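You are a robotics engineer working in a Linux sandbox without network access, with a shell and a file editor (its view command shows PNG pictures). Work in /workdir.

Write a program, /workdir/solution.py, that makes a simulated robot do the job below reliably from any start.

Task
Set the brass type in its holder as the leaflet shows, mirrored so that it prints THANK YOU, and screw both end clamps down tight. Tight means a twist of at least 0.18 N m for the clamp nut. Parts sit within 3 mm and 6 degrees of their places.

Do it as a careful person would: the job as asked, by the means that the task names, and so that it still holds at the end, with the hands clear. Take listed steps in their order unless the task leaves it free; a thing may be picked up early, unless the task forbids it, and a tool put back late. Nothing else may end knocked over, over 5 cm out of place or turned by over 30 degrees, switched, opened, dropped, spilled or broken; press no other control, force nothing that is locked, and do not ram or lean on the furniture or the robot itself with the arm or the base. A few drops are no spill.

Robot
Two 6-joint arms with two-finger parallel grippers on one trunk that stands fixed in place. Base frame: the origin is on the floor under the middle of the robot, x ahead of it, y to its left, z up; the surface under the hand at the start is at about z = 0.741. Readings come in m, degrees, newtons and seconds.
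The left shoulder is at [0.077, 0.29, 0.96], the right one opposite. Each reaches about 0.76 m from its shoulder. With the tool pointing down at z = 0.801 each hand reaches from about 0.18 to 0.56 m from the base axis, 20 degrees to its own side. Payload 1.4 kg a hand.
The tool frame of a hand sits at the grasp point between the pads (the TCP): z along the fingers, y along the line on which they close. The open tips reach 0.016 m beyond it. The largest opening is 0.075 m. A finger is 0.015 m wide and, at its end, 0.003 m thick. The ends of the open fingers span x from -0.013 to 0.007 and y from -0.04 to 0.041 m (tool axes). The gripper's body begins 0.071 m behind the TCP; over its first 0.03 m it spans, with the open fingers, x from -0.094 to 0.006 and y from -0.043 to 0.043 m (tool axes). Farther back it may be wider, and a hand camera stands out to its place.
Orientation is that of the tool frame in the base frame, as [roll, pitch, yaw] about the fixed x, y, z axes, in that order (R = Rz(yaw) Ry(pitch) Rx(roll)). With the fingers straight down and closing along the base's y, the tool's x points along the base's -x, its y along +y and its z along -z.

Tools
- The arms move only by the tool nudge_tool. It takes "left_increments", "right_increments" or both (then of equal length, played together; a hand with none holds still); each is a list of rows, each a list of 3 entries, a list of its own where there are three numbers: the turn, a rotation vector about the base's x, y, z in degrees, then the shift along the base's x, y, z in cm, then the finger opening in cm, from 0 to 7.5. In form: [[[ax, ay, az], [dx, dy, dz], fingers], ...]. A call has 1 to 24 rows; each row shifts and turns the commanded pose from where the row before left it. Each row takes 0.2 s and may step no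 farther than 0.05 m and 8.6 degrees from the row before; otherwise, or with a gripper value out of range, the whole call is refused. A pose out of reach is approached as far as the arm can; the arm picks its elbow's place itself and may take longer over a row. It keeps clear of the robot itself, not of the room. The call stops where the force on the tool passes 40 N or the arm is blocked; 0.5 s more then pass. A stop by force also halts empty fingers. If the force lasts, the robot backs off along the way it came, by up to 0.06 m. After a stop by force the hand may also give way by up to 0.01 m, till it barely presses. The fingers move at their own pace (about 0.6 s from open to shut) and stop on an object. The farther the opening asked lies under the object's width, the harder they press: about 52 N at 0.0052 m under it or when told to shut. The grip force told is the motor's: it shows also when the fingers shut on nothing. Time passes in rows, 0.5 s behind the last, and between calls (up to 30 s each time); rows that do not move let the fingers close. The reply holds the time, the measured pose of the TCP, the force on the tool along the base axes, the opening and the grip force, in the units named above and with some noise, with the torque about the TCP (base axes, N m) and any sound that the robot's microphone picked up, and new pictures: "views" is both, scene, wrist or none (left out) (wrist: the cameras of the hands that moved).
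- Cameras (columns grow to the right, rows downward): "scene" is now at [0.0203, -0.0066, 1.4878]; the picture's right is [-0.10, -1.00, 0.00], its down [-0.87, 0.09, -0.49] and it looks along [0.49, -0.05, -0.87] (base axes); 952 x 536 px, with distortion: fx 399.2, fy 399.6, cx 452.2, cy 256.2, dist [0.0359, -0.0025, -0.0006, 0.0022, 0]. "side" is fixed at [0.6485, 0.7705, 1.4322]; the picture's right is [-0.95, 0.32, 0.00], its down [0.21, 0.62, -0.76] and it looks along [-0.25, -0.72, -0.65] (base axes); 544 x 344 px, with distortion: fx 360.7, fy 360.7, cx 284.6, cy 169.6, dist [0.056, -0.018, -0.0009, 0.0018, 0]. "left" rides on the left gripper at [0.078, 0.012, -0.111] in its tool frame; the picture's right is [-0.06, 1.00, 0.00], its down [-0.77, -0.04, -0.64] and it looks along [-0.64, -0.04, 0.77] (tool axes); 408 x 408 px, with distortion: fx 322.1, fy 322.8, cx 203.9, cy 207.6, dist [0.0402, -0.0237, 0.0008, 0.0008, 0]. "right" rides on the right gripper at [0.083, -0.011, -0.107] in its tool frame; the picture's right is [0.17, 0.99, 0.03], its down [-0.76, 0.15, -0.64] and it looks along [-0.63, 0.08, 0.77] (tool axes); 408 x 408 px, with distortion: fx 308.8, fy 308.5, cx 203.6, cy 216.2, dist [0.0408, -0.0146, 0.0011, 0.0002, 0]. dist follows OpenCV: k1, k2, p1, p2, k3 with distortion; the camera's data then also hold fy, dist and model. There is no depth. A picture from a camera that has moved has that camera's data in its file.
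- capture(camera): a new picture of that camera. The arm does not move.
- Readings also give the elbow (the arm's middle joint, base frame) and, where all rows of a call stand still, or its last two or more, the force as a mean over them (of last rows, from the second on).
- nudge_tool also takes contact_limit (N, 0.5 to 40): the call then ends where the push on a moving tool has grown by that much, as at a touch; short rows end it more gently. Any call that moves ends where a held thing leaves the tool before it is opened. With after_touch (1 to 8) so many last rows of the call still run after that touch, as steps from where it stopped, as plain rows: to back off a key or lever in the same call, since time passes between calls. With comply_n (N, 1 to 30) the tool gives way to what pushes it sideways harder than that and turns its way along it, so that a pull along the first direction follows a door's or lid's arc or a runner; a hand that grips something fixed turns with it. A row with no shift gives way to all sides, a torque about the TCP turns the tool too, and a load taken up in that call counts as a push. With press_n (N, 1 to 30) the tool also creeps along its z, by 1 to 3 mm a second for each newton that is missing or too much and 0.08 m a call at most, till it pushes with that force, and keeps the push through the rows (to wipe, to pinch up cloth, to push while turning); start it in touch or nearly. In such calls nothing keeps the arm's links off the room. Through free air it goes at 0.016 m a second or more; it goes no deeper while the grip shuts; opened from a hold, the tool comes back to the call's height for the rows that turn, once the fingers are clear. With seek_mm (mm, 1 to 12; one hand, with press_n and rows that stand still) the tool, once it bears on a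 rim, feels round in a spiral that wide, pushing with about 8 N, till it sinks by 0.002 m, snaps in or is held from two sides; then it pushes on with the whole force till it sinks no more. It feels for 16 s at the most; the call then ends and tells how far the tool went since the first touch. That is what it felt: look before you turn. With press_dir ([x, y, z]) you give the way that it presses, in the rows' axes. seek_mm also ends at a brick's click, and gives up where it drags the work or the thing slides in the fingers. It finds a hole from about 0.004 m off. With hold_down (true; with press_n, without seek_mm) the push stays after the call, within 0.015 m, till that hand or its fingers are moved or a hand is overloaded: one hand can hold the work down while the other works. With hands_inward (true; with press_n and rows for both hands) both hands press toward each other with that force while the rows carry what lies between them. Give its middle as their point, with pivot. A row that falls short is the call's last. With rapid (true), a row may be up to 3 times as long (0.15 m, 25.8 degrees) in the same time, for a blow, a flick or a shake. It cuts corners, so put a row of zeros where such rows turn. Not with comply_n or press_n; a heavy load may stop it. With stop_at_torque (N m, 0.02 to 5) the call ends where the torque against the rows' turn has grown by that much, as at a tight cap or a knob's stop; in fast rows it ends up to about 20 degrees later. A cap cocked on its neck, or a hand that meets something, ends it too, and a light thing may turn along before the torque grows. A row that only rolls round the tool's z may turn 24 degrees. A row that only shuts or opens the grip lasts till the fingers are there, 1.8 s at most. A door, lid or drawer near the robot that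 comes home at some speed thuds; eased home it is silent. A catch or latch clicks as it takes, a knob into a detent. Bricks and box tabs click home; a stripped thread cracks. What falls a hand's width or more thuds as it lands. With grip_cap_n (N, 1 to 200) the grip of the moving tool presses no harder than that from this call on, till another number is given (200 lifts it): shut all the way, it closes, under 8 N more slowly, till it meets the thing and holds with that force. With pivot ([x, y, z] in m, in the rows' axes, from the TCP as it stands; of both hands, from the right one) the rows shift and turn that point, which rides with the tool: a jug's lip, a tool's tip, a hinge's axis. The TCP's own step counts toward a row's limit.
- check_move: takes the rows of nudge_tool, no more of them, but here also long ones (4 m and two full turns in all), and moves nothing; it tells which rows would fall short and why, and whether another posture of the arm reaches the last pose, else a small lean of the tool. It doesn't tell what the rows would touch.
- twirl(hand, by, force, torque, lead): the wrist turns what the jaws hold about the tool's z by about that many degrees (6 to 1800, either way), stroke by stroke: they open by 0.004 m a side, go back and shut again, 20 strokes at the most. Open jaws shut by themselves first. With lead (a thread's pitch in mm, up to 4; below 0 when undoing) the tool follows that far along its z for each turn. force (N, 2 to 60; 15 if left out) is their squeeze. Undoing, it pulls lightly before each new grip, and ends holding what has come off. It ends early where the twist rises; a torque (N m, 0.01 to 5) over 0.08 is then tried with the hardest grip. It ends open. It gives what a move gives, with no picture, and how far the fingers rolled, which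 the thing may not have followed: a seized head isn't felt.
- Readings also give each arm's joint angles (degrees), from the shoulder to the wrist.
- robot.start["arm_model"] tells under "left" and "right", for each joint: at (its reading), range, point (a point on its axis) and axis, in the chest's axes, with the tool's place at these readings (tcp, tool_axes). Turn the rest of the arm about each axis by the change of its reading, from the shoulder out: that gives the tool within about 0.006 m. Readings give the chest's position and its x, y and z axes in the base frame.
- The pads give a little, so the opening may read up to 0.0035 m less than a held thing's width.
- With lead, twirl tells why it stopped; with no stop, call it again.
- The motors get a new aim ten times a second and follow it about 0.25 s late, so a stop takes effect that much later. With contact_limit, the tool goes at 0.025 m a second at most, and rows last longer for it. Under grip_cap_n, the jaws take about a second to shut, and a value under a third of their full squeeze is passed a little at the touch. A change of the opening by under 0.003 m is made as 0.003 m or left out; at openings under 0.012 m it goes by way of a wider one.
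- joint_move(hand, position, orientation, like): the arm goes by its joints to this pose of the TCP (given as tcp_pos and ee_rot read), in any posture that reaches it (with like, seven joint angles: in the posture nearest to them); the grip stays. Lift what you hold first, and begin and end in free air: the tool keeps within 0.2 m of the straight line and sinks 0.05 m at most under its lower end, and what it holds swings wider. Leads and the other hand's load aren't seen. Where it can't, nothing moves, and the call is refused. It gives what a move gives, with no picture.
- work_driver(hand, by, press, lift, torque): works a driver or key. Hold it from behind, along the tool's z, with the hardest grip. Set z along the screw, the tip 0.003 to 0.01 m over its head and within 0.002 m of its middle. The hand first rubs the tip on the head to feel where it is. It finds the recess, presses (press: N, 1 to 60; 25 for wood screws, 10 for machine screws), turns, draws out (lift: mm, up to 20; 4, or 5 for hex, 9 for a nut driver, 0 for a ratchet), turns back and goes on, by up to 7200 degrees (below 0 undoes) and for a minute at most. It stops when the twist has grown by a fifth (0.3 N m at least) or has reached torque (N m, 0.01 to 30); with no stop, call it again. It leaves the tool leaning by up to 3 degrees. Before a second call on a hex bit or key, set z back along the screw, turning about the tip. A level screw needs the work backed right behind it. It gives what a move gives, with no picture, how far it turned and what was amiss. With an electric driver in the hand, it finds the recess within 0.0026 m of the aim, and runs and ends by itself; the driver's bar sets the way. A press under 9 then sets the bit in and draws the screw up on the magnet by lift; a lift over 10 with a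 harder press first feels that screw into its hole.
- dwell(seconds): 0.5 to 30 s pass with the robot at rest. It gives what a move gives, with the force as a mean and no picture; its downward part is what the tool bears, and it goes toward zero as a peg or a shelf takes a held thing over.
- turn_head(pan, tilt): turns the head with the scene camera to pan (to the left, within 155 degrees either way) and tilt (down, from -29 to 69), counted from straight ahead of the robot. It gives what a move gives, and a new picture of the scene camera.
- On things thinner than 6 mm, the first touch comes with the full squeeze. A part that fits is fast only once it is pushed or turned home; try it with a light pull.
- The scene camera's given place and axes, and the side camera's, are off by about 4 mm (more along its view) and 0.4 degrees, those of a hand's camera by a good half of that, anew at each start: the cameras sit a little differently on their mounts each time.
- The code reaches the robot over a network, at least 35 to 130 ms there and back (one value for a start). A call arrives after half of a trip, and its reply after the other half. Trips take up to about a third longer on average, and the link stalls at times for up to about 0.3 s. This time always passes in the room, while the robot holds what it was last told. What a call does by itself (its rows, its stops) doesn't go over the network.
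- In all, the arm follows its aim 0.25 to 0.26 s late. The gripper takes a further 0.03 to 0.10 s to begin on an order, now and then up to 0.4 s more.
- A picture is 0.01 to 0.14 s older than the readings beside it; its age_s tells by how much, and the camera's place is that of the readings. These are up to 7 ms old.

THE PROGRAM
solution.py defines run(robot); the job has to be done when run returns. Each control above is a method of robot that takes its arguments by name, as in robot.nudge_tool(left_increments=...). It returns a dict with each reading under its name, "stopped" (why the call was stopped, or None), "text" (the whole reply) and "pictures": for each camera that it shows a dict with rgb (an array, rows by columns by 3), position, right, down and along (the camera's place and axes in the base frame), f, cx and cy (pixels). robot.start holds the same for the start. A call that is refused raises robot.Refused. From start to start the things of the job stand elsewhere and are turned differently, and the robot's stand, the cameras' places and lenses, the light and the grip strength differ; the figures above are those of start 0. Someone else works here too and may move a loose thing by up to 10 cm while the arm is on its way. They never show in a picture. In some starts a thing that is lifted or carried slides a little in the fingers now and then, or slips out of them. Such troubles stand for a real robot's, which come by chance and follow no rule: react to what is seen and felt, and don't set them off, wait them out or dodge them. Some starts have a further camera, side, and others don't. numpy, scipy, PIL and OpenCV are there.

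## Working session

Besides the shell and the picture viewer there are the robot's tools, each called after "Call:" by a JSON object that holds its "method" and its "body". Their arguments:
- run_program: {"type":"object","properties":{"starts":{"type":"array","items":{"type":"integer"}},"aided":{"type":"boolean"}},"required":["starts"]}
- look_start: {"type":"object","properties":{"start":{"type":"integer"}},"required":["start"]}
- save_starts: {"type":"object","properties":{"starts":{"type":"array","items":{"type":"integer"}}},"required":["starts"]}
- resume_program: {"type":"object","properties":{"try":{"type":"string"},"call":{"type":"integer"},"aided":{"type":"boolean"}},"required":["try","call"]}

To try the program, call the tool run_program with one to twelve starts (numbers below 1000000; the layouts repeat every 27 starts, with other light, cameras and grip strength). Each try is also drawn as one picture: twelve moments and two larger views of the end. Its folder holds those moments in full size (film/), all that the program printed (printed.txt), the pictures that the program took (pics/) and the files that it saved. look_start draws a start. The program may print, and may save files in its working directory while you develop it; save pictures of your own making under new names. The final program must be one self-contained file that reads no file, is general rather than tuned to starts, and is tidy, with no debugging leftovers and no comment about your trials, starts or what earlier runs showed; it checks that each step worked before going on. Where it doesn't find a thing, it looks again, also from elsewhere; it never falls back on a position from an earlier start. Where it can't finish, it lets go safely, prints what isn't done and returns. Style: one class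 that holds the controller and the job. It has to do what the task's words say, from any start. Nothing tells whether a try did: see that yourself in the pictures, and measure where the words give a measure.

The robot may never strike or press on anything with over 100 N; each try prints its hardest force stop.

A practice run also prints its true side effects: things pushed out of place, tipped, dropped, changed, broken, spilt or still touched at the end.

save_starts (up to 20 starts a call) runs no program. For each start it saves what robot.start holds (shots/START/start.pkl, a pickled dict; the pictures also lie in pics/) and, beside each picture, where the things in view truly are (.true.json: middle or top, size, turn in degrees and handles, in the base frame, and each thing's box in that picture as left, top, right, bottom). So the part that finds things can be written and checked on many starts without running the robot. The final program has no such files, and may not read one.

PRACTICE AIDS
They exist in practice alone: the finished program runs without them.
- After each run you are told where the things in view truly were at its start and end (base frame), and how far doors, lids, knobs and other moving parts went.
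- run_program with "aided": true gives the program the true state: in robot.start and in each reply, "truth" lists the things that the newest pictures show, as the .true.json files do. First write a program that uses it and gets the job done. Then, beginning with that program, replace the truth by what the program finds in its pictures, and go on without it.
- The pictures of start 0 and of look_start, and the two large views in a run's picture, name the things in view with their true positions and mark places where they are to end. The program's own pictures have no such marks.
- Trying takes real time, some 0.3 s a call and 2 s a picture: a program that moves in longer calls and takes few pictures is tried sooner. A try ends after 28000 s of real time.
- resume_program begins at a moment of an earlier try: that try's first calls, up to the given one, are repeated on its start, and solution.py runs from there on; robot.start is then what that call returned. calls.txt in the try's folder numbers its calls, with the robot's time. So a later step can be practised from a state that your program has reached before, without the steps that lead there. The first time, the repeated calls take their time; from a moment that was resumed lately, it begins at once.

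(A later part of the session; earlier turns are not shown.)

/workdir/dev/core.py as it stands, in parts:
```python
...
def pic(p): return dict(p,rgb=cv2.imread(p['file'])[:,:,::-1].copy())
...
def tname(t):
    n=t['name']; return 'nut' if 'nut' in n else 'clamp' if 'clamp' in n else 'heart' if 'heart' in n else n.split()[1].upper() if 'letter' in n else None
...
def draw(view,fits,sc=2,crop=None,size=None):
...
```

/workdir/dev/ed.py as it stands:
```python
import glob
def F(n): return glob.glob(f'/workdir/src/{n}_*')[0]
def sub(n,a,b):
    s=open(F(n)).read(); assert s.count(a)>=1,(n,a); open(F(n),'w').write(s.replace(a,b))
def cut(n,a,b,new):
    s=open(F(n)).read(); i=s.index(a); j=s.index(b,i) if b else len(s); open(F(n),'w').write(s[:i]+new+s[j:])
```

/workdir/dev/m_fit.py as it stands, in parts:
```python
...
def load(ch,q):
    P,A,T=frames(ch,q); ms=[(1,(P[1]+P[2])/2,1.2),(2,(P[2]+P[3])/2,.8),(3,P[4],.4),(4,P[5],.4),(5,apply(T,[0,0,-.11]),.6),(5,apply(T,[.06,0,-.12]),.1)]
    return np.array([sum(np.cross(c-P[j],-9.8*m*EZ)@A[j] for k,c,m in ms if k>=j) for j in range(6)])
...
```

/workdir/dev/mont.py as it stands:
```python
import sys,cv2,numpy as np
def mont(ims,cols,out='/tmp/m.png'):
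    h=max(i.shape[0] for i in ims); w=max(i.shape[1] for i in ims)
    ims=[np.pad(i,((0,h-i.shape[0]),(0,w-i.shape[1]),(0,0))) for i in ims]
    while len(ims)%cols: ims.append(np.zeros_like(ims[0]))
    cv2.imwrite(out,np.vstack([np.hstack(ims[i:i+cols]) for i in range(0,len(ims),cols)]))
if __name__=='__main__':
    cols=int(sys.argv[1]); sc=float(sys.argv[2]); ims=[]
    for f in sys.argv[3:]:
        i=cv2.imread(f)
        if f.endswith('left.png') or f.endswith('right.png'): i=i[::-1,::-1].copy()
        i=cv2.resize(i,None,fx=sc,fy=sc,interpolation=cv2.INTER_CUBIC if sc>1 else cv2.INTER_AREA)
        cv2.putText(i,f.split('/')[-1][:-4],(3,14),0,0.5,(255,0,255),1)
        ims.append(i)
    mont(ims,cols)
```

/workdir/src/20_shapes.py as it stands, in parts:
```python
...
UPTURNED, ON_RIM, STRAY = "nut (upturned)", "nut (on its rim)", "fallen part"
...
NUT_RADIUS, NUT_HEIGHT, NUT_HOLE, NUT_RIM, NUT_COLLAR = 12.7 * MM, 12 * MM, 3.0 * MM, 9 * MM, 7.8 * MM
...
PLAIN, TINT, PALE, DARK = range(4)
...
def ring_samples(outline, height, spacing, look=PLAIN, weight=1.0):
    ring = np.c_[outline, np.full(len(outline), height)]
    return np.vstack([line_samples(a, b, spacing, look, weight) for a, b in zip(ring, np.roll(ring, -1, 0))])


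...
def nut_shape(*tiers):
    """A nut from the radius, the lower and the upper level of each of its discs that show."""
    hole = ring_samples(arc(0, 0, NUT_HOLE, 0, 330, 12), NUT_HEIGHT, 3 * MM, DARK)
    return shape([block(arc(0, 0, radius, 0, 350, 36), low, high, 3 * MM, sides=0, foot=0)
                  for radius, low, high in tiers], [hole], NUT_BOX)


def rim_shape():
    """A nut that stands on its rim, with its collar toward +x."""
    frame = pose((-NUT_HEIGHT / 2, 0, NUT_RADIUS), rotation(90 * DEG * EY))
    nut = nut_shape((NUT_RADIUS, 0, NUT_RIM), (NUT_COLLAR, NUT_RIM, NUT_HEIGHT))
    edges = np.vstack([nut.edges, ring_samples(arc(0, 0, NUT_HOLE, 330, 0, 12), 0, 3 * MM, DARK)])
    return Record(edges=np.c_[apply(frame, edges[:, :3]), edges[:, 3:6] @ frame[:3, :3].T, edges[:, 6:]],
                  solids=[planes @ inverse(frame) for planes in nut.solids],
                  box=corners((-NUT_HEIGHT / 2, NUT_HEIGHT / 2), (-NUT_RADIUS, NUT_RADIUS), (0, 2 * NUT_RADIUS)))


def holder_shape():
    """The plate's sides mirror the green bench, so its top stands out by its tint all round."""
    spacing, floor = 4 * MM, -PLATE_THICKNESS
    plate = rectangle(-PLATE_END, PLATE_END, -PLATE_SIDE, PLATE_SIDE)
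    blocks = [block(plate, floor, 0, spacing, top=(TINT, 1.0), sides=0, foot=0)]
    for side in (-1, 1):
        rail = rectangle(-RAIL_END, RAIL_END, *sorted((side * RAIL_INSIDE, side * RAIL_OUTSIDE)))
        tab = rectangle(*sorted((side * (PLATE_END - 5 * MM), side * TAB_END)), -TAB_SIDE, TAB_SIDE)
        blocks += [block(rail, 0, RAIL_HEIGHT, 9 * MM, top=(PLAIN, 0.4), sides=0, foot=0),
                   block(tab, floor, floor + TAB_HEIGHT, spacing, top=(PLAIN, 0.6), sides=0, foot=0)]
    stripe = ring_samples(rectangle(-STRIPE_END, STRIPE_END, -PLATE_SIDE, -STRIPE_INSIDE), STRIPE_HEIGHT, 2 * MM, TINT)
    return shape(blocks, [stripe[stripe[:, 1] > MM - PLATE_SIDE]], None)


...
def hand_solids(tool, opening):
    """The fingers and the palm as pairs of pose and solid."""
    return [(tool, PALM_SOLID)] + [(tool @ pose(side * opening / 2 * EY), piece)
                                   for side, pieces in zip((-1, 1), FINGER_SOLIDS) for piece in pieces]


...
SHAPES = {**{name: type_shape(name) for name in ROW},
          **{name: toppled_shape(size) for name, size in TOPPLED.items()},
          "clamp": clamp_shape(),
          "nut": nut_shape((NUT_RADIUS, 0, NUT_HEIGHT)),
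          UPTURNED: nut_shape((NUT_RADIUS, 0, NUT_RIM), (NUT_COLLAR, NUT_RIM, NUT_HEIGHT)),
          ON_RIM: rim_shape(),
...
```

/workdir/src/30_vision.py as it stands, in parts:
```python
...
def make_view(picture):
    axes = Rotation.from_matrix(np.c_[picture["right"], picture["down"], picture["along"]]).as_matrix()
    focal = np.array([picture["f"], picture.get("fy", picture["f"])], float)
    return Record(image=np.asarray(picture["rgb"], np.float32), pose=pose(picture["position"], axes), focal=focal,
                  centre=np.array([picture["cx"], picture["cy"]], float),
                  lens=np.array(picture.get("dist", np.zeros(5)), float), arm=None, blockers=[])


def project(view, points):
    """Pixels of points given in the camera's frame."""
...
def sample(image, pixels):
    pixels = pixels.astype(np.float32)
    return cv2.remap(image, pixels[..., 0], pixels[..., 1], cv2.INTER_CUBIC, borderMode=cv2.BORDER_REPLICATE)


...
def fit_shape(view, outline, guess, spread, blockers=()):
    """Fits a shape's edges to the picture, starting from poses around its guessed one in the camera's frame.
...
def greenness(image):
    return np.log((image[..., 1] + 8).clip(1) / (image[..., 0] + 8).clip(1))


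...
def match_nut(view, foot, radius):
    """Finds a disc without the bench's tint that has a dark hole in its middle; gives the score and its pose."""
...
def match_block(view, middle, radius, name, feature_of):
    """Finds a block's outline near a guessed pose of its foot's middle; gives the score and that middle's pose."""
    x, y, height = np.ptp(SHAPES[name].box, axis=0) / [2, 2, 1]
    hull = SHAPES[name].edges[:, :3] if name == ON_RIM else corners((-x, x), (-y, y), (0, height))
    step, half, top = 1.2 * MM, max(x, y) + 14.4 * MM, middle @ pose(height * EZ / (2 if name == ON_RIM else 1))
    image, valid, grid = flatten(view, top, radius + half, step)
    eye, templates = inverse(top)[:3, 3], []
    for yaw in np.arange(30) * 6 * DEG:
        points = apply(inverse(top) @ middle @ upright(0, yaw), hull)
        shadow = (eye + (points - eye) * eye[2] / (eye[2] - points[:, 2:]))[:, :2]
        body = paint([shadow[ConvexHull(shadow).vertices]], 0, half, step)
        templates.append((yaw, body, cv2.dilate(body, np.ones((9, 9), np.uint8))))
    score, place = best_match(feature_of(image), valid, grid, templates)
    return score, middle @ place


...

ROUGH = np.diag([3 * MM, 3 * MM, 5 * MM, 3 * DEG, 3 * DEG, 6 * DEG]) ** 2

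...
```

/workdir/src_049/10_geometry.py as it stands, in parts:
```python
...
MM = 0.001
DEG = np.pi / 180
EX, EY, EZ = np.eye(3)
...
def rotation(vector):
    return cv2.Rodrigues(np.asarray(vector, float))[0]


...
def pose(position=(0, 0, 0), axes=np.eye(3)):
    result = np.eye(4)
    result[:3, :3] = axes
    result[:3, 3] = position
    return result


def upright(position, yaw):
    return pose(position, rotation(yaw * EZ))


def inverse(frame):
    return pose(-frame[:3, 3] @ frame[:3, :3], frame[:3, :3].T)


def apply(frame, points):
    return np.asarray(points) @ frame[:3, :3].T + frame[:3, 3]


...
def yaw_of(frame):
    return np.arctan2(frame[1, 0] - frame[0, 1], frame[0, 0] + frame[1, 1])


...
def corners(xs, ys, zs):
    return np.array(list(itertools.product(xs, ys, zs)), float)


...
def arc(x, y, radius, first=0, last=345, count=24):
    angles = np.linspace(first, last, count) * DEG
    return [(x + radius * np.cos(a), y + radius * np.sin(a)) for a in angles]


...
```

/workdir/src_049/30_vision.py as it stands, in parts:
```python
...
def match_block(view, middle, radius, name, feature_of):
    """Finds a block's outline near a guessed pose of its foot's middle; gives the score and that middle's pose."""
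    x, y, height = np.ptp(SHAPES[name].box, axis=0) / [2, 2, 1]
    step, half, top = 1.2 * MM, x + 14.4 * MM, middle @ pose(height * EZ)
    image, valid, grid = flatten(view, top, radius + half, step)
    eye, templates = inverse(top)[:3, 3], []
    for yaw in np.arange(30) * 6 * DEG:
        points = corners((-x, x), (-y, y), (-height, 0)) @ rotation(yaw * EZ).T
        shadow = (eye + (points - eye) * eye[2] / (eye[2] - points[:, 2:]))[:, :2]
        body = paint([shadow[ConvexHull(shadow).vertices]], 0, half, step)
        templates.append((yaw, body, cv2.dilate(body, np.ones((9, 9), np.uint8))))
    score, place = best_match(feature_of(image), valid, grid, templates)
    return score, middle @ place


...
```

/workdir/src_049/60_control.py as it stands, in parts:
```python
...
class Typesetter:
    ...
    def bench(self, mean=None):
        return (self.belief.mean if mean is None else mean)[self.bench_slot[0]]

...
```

```bash
cd /workdir/dev; cat > t_rim2.py <<'E'
from core import *
import collections
np.set_printoptions(precision=1,suppress=True)
V=pickle.load(open('/tmp/rimviews.pkl','rb')); seen=collections.Counter(); ims=[]; neg=collections.defaultdict(list)
for v in V:
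    key=(v['run'],tuple(np.round(v['mid'][:2,3]/0.03))); seen[key]+=1
    if seen[key]>3: continue
    w=make_view(pic(v['p'])); w.blockers=hand_solids(v['mount'],v['width']); mid=inverse(v['cam'])@v['mid']; t=v['t']
    score,place=match_block(w,mid,16*MM,ON_RIM,lambda i:-greenness(i))
    fits=[fit_shape(w,SHAPES[ON_RIM],place@upright(0,a),ROUGH) for a in (0,np.pi)]
    kind=(tname(t),round(t['tilt']/90)) if t else None
    if kind==('nut',1):
        print(v['run'],v['n'],round(score,2),[(round(f.share,2),round(yaw_of(v['cam']@f.pose)/DEG),((v['cam']@f.pose)[:2,3]-t['centre'][:2])*1e3) for f in fits],t['yaw'],t['tilt'],'flat',round(match_nut(w,mid,16*MM)[0],2))
        f=max(fits,key=lambda f:f.share); f.count=hasattr(f,'debug'); ims.append(draw(w,[f],4,np.r_[project(w,apply(place,12*MM*EZ)),40],160))
    else: neg[kind].append((round(score,2),round(max(f.share for f in fits),2)))
for k in neg: print(k,sorted(neg[k])[::-1][:7])
ims+=[ims[0]*0]*(-len(ims)%9)
cv2.imwrite('/tmp/m.png',np.vstack([np.hstack(ims[i:i+9]) for i in range(0,len(ims),9)]))
E
python3 t_rim2.py
```

```text
049_start1012 303 0.81 [(0.5, 105, array([0.2, 0.7])), (0.84, -58, array([0.6, 3.3]))] 32.0 90 flat 0.3
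049_start1012 306 0.83 [(0.72, 121, array([-1.5,  0.6])), (0.55, -64, array([-2.3,  6.3]))] 32.0 90 flat 0.36
049_start1012 365 0.82 [(0.71, 84, array([ 0.1, -0.8])), (0.59, -82, array([0.6, 2.6]))] 9.0 90 flat 0.37
049_start1012 367 0.82 [(0.58, 89, array([0.9, 4.6])), (0.79, -81, array([-0.9,  2. ]))] 9.0 90 flat 0.29
049_start1012 370 0.83 [(0.67, 98, array([-0.2,  1.5])), (0.62, -78, array([3.5, 2.1]))] 9.0 90 flat 0.32
049_start1012 400 0.84 [(0.57, 97, array([-1.2,  2.5])), (0.75, -81, array([-0.6,  1.6]))] 9.0 90 flat 0.34
049_start1012 403 0.83 [(0.69, 101, array([-1.1,  3.8])), (0.82, -81, array([-0.8,  2.9]))] 9.0 90 flat 0.27
049_start1014 119 0.74 [(0.71, 149, array([6.5, 1.1])), (0.76, -17, array([5.2, 1.4]))] -119.0 90 flat 0.3
049_start1014 121 0.72 [(0.82, 150, array([5.9, 3.9])), (0.78, -28, array([5.1, 3.2]))] -119.0 90 flat 0.28
049_start1014 123 0.74 [(0.64, 161, array([9.5, 0.6])), (0.74, -26, array([6.6, 1.4]))] -119.0 90 flat 0.35
049_start1014 927 0.62 [(0.63, 157, array([4.4, 0.4])), (0.69, -24, array([3.4, 2.2]))] -120.0 90 flat 0.29
049_start1014 929 0.62 [(0.86, 150, array([4.3, 4.5])), (0.72, -28, array([3.1, 2.3]))] -120.0 90 flat 0.27
049_start1014 933 0.73 [(0.85, 119, array([7.3, 3.7])), (0.64, -61, array([7.1, 2.8]))] 30.0 90 flat 0.33
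049_start1014 936 0.61 [(0.91, 119, array([4.2, 2.8])), (0.63, -73, array([6.2, 4.8]))] 30.0 90 flat 0.28
049_start1014 939 0.74 [(0.59, 132, array([7.5, 2.4])), (0.59, -53, array([7.8, 3.5]))] 30.0 90 flat 0.33
049_start1018 111 0.77 [(0.7, 137, array([ 2.8, -0.7])), (0.65, -43, array([ 0.1, -1.7]))] 45.0 90 flat 0.35
049_start1018 114 0.77 [(0.75, 129, array([ 2. , -0.1])), (0.74, -43, array([-0.9,  1.2]))] 45.0 90 flat 0.28
049_start1018 117 0.83 [(0.75, 146, array([ 4.7, -6. ])), (0.58, -36, array([ 2.7, -1.7]))] 45.0 90 flat 0.32
049_start1018 246 0.76 [(0.67, 131, array([5.9, 2.3])), (0.64, -46, array([3.7, 0.7]))] -135.0 90 flat 0.32
049_start1018 249 0.66 [(0.88, 133, array([ 1.6, -0.1])), (0.61, -54, array([3.4, 1.3]))] -135.0 90 flat 0.29
049_start1018 252 0.8 [(0.65, 136, array([ 3.6, -5.3])), (0.67, -47, array([ 2.9, -0.3]))] -135.0 90 flat 0.37
049_start1018 386 0.77 [(0.66, 75, array([-1. , -8.6])), (0.75, -90, array([ 2.6, -1.6]))] -16.0 90 flat 0.35
049_start1018 388 0.76 [(0.88, 73, array([ 2.3, -3.3])), (0.75, -106, array([ 2.9, -3.3]))] -16.0 90 flat 0.28
049_start1018 390 0.79 [(0.75, 77, array([ 0.5, -7.1])), (0.62, -104, array([ 1.2, -7.5]))] -16.0 90 flat 0.3
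049_start1022 85 0.77 [(0.89, 119, array([2. , 5.1])), (0.53, -58, array([4.6, 3.3]))] 31.0 90 flat 0.32
049_start1022 87 0.75 [(0.77, 121, array([-0.5,  3.6])), (0.52, -71, array([-1.1,  7.4]))] 31.0 90 flat 0.27
049_start1022 90 0.8 [(0.56, 122, array([2.7, 0.8])), (0.72, -51, array([0. , 3.1]))] 31.0 90 flat 0.37
049_start1022 192 0.75 [(0.61, 135, array([ 2.4, -0.5])), (0.82, -46, array([-0.1,  1. ]))] -136.0 90 flat 0.31
049_start1022 194 0.8 [(0.5, 135, array([-0.9,  0.5])), (0.77, -47, array([-0.8,  1.5]))] -136.0 90 flat 0.28
049_start1022 196 0.81 [(0.5, 132, array([-0.4,  0.3])), (0.78, -48, array([-1.1, -0.1]))] -136.0 90 flat 0.29
047_start1013 129 0.77 [(0.84, 118, array([ 8. , -0.8])), (0.71, -60, array([ 3.7, -2.1]))] 29.0 90 flat 0.31
047_start1013 131 0.69 [(0.7, 117, array([7.2, 1.2])), (0.57, -58, array([7.9, 0.6]))] 29.0 90 flat 0.3
047_start1013 133 0.82 [(0.64, 124, array([11.7, -8.1])), (0.61, -51, array([ 8.9, -0.8]))] 29.0 90 flat 0.39
('O', 0) [(0.8, 0.38), (0.78, 0.45), (0.75, 0.5), (0.64, 0.53), (0.61, 0.54), (0.6, 0.57), (0.6, 0.56)]
('nut', 0) [(0.69, 0.5), (0.68, 0.57), (0.65, 0.65), (0.63, 0.71), (0.63, 0.54), (0.61, 0.61), (0.61, 0.56)]
('T', 0) [(0.74, 0.45), (0.73, 0.45), (0.72, 0.43), (0.71, 0.66), (0.69, 0.56), (0.68, 0.63), (0.65, 0.55)]
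('Y', 0) [(0.75, 0.35), (0.73, 0.7), (0.73, 0.34), (0.7, 0.58), (0.68, 0.54), (0.66, 0.51), (0.64, 0.62)]
('clamp', 0) [(0.67, 0.34), (0.67, 0.27), (0.65, 0.33), (0.64, 0.53), (0.63, 0.43), (0.63, 0.4), (0.62, 0.49)]
('N', 0) [(0.77, 0.52), (0.76, 0.42), (0.75, 0.38), (0.75, 0.37), (0.72, 0.48), (0.66, 0.57), (0.65, 0.62)]
('A', 0) [(0.76, 0.56), (0.75, 0.47), (0.71, 0.53), (0.69, 0.58), (0.63, 0.67), (0.63, 0.61), (0.62, 0.57)]
('U', 0) [(0.75, 0.49), (0.74, 0.5), (0.71, 0.7), (0.7, 0.54), (0.65, 0.58), (0.63, 0.68), (0.62, 0.57)]
('heart', 0) [(0.75, 0.37), (0.73, 0.6), (0.66, 0.59), (0.63, 0.63), (0.61, 0.61), (0.59, 0.65), (0.58, 0.61)]
('K', 0) [(0.76, 0.62), (0.75, 0.36), (0.73, 0.61), (0.73, 0.53), (0.71, 0.48), (0.7, 0.48), (0.66, 0.62)]
('H', 0) [(0.72, 0.53), (0.71, 0.53), (0.7, 0.48), (0.69, 0.6), (0.67, 0.58), (0.64, 0.6), (0.61, 0.53)]
None [(0.72, 0.59), (0.69, 0.37), (0.65, 0.45), (0.65, 0.42), (0.65, 0.36), (0.64, 0.63), (0.64, 0.36)]
('nut', 2) [(0.53, 0.6), (0.52, 0.51), (0.51, 0.66), (0.47, 0.61)]
(None, 0) [(0.7, 0.69), (0.63, 0.48), (0.55, 0.49), (0.47, 0.52), (0.45, 0.54), (0.44, 0.77), (0.43, 0.5)]
('A', 1) [(0.7, 0.35), (0.69, 0.42), (0.68, 0.44), (0.67, 0.51), (0.64, 0.54), (0.63, 0.46), (0.62, 0.48)]
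```

View /tmp/m.png

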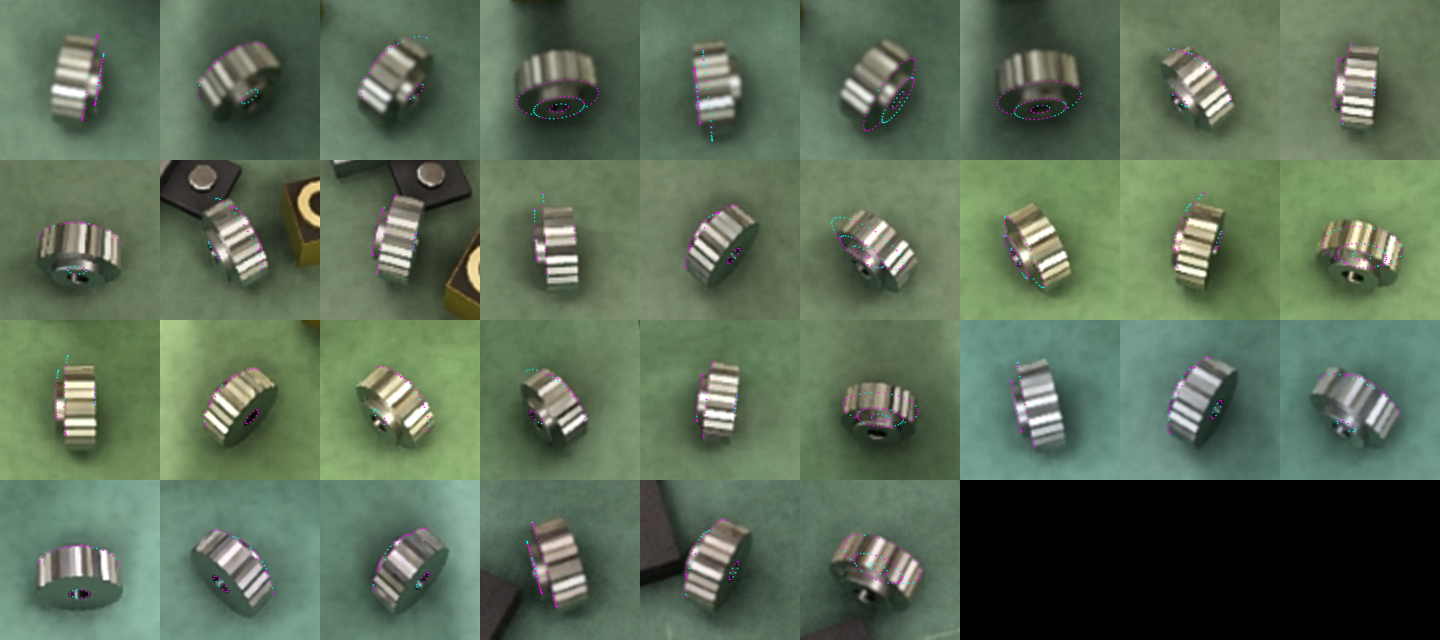

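```bash
cd /workdir/dev; grep -n "def arc" -A4 ../src/10*; python3 - <<'E'
from ed import *
cut(20,"def rim_shape():","def holder_shape():",'''def rim_shape():
    """A nut that stands on its rim, with its collar toward +x; below its hole it mirrors the bench."""
    frame = pose((-NUT_HEIGHT / 2, 0, NUT_RADIUS), rotation(90 * DEG * EY))
    nut = nut_shape((NUT_RADIUS, 0, NUT_RIM), (NUT_COLLAR, NUT_RIM, NUT_HEIGHT))
    edges = np.vstack([nut.edges, ring_samples(arc(0, 0, NUT_RADIUS, 0, 350, 36), 0, 3 * MM),
                       ring_samples(arc(0, 0, NUT_HOLE, 330, 0, 12), 0, 3 * MM, DARK)])
    edges = edges[edges[:, 0] < NUT_HOLE]
    return Record(edges=np.c_[apply(frame, edges[:, :3]), edges[:, 3:6] @ frame[:3, :3].T, edges[:, 6:]],
                  solids=[planes @ inverse(frame) for planes in nut.solids],
                  box=corners((-NUT_HEIGHT / 2, NUT_HEIGHT / 2), (-NUT_RADIUS, NUT_RADIUS), (0, 2 * NUT_RADIUS)))


''')
sub(30,"middle @ pose(height * EZ / (2 if name == ON_RIM else 1))","middle @ pose(height * EZ)")
sub(30,'''ROUGH = np.diag''','''def fluting(view, nut):
    """How strongly the picture is striped where a nut that stands on its rim in this pose would have its flutes."""
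    _, y, z = inverse(nut)[:3, 3]
    angles = np.arctan2(y, z) + np.linspace(-50, 50, 60) * DEG
    rim = NUT_RADIUS * np.c_[0 * angles, np.sin(angles), 1 + np.cos(angles)]
    points = rim + np.linspace(-4, 1, 6)[:, None, None] * MM * EX
    shade = np.log(sample(view.image, project(view, apply(nut, points))).mean(2).clip(0) + 15)
    ripple = shade - gaussian_filter1d(shade, 4, axis=1, mode="nearest")
    return float(np.median(np.abs(ripple.mean(0)) - ripple.std(0)))


ROUGH = np.diag''')
s=open('t_rim2.py').read()
s=s.replace("[(round(f.share,2),round(yaw","[(round(f.share,2),round(fluting(w,f.pose),2),round(yaw").replace("round(max(f.share for f in fits),2)))","round(max(f.share for f in fits),2),round(max(fluting(w,f.pose) for f in fits),2))[::-1])").replace(",'flat',round(match_nut(w,mid,16*MM)[0],2)","").replace("[:7]","[:4]")
open('t_rim2.py','w').write(s)
E
python3 t_rim2.py | sed 's/array//g'
```

```text
111:def arc(x, y, radius, first=0, last=345, count=24):
112-    angles = np.linspace(first, last, count) * DEG
113-    return [(x + radius * np.cos(a), y + radius * np.sin(a)) for a in angles]
114-
115-
049_start1012 303 0.86 [(0.57, 0.1, 123, ([-2.8,  3.6])), (0.83, 0.1, -57, ([-0.9,  1.6]))] 32.0 90
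049_start1012 306 0.83 [(0.73, 0.09, 121, ([-1.8,  1.2])), (0.76, 0.08, -59, ([-1.2,  1.2]))] 32.0 90
049_start1012 365 0.8 [(0.64, 0.07, 92, ([0.7, 0.1])), (0.79, 0.11, -83, ([-0.1,  1.9]))] 9.0 90
049_start1012 367 0.82 [(0.79, 0.07, 99, ([-1.4,  4.3])), (0.86, 0.06, -81, ([-1.1,  2.4]))] 9.0 90
049_start1012 370 0.85 [(0.64, 0.07, 99, ([-2. ,  0.9])), (0.92, 0.15, -81, ([-1.2,  1. ]))] 9.0 90
049_start1012 400 0.83 [(0.71, 0.13, 99, ([-1.4,  3.6])), (0.79, 0.14, -81, ([-1.3,  0.9]))] 9.0 90
049_start1012 403 0.82 [(0.72, 0.06, 96, ([0.1, 2.6])), (0.88, 0.08, -81, ([-0.7,  2.4]))] 9.0 90
049_start1014 119 0.76 [(0.77, 0.14, 147, ([ 5. , -0.7])), (0.7, 0.08, -35, ([6.1, 1.2]))] -119.0 90
049_start1014 121 0.85 [(0.88, 0.17, 151, ([4.8, 2.4])), (0.8, 0.07, -27, ([5. , 3.5]))] -119.0 90
049_start1014 123 0.69 [(0.75, 0.08, 146, ([ 4.5, -0.2])), (0.77, 0.12, -29, ([5.3, 1.7]))] -119.0 90
049_start1014 927 0.68 [(0.53, -0.04, 170, ([ 20. , -11.3])), (0.51, -0.01, -8, ([ 25. , -19.6]))] -120.0 90
049_start1014 929 0.61 [(0.85, 0.12, 151, ([3.9, 2.4])), (0.68, 0.04, -28, ([4. , 4.6]))] -120.0 90
049_start1014 933 0.82 [(0.89, 0.22, 120, ([3.1, 2.1])), (0.81, 0.17, -60, ([ 5.5, -0. ]))] 30.0 90
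049_start1014 936 0.69 [(0.89, 0.14, 120, ([4.1, 2.7])), (0.76, 0.12, -60, ([5.8, 2.5]))] 30.0 90
049_start1014 939 0.71 [(0.83, 0.17, 121, ([4. , 2.9])), (0.73, 0.14, -59, ([2.4, 2.9]))] 30.0 90
049_start1018 111 0.85 [(0.82, 0.14, 132, ([ 0.9, -2.7])), (0.64, 0.16, -45, ([-0.6, -4.1]))] 45.0 90
049_start1018 114 0.89 [(0.83, 0.16, 135, ([-0.6, -2.5])), (0.69, 0.01, -42, ([-1.9, -1.7]))] 45.0 90
049_start1018 117 0.77 [(0.92, 0.12, 135, ([-0.3, -1.8])), (0.84, 0.13, -46, ([-0.4, -2.4]))] 45.0 90
049_start1018 246 0.9 [(0.96, 0.19, 135, ([ 1.5, -0.7])), (0.85, 0.19, -45, ([ 3.1, -3.1]))] -135.0 90
049_start1018 249 0.75 [(0.89, 0.13, 135, ([ 1.1, -0.5])), (0.73, 0.07, -49, ([ 4.1, -2.7]))] -135.0 90
049_start1018 252 0.82 [(0.87, 0.15, 136, ([ 1.4, -0.3])), (0.72, 0.15, -44, ([-0. , -1.3]))] -135.0 90
049_start1018 386 0.82 [(0.89, 0.12, 75, ([ 1.6, -2.6])), (0.66, 0.13, -106, ([ 0.8, -4.5]))] -16.0 90
049_start1018 388 0.88 [(0.92, 0.15, 75, ([ 1.2, -2.4])), (0.77, 0.15, -105, ([ 1.7, -5.1]))] -16.0 90
049_start1018 390 0.79 [(0.97, 0.07, 74, ([ 1.6, -3.3])), (0.76, 0.08, -107, ([ 1.3, -4.5]))] -16.0 90
049_start1022 85 0.92 [(0.95, 0.16, 121, ([-0.3,  4.4])), (0.73, 0.16, -59, ([-0. ,  1.4]))] 31.0 90
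049_start1022 87 0.83 [(0.88, 0.12, 121, ([-0.7,  3.1])), (0.58, -0.03, -41, ([-2.5,  4.1]))] 31.0 90
049_start1022 90 0.85 [(0.86, 0.12, 121, ([-0.4,  4.2])), (0.7, 0.03, -68, ([0. , 3.4]))] 31.0 90
049_start1022 192 0.67 [(0.62, 0.14, 135, ([-2.3,  3.5])), (0.88, 0.13, -45, ([-0.7,  2.1]))] -136.0 90
049_start1022 194 0.74 [(0.76, 0.1, 134, ([-3. ,  3.7])), (0.83, 0.09, -46, ([-1.5,  1.7]))] -136.0 90
049_start1022 196 0.76 [(0.63, -0.03, 151, ([-0.7,  1.1])), (0.8, 0.12, -45, ([-0.7,  1.3]))] -136.0 90
047_start1013 129 0.89 [(0.85, 0.13, 118, ([ 4.9, -1.6])), (0.71, 0.13, -60, ([ 6.8, -2.5]))] 29.0 90
047_start1013 131 0.75 [(0.75, 0.16, 120, ([ 5. , -0.9])), (0.7, 0.16, -57, ([ 6.1, -1.7]))] 29.0 90
047_start1013 133 0.8 [(0.76, 0.13, 120, ([5.3, 0.1])), (0.8, 0.13, -61, ([ 4.9, -1.1]))] 29.0 90
('O', 0) [(0.11, 0.38, 0.79), (0.07, 0.46, 0.71), (0.04, 0.5, 0.73), (0.04, 0.49, 0.78)]
('nut', 0) [(-0.0, 0.75, 0.81), (-0.0, 0.61, 0.81), (-0.0, 0.61, 0.8), (-0.0, 0.59, 0.74)]
('T', 0) [(0.01, 0.55, 0.85), (0.01, 0.44, 0.75), (0.0, 0.4, 0.74), (-0.01, 0.59, 0.85)]
('Y', 0) [(-0.02, 0.61, 0.76), (-0.02, 0.5, 0.81), (-0.02, 0.44, 0.77), (-0.04, 0.71, 0.79)]
('clamp', 0) [(-0.0, 0.56, 0.6), (-0.0, 0.54, 0.68), (-0.0, 0.41, 0.69), (-0.0, 0.41, 0.66)]
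('N', 0) [(-0.0, 0.47, 0.79), (-0.02, 0.47, 0.8), (-0.03, 0.61, 0.75), (-0.03, 0.55, 0.79)]
('A', 0) [(-0.0, 0.54, 0.76), (-0.0, 0.44, 0.81), (-0.01, 0.63, 0.72), (-0.02, 0.52, 0.76)]
('U', 0) [(0.03, 0.65, 0.79), (-0.0, 0.62, 0.81), (-0.0, 0.46, 0.72), (-0.01, 0.69, 0.81)]
('heart', 0) [(0.0, 0.55, 0.78), (0.0, 0.53, 0.72), (-0.0, 0.51, 0.75), (-0.0, 0.44, 0.75)]
('K', 0) [(-0.0, 0.53, 0.82), (-0.01, 0.5, 0.81), (-0.01, 0.5, 0.76), (-0.02, 0.5, 0.79)]
('H', 0) [(0.03, 0.49, 0.78), (0.01, 0.54, 0.54), (0.0, 0.85, 0.78), (-0.0, 0.54, 0.79)]
None [(0.02, 0.63, 0.46), (0.0, 0.76, 0.49), (-0.0, 0.72, 0.51), (-0.0, 0.67, 0.53)]
('nut', 2) [(-0.0, 0.74, 0.49), (-0.0, 0.51, 0.57), (-0.02, 0.6, 0.74), (-0.02, 0.55, 0.7)]
(None, 0) [(0.01, 0.51, 0.61), (0.01, 0.46, 0.52), (-0.0, 0.8, 0.55), (0.0, 0.68, 0.66)]
('A', 1) [(-0.0, 0.52, 0.8), (-0.0, 0.45, 0.8), (-0.0, 0.44, 0.78), (-0.0, 0.43, 0.78)]
```

View /tmp/m.png

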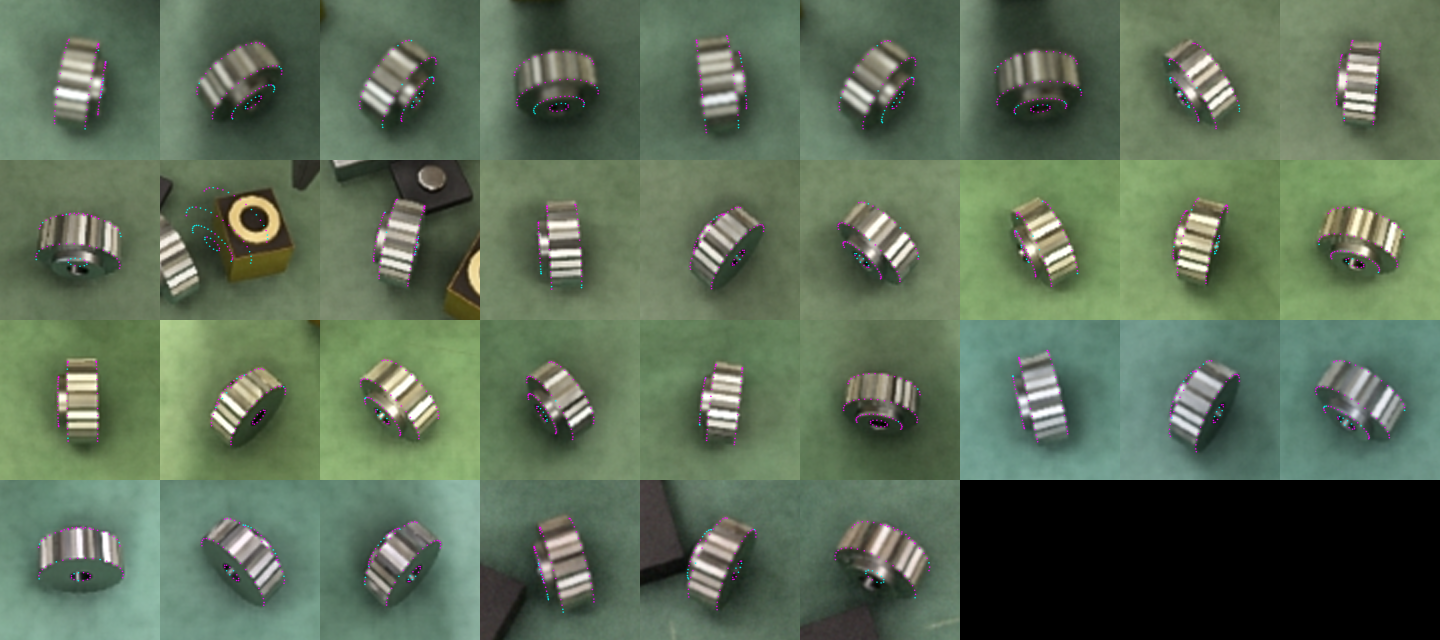

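```bash
cd /workdir/dev; grep -c "def fluting" ../src/30_vision.py; grep -c "def rim_shape" ../src/20_shapes.py; grep -n "ON_RIM" ../src/*.py | cut -c8-150; grep -n "def roll\|def turn_over\|def stand_up" ../src/68_job.py
```

```text
1
1
20_shapes.py:11:UPTURNED, ON_RIM, STRAY = "nut (upturned)", "nut (on its rim)", "fallen part"
20_shapes.py:13:ROLLED = {UPTURNED: ON_RIM, ON_RIM: "nut",
20_shapes.py:169:          ON_RIM: rim_shape(),
25_grasp.py:13:PLANS = {**{name: [(0, 0, *SHAPES[name].box[-1, :2], 0, SHAPES[name].box[-1, 2])] for name in (*ROW, *TOPPLED, ON_RIM)},
30_vision.py:201:    hull = SHAPES[name].edges[:, :3] if name == ON_RIM else corners((-x, x), (-y, y), (0, height))
112:    def roll(self, part, move):
122:    def turn_over(self, nut, move):
370:    def stand_up(self, part):
```

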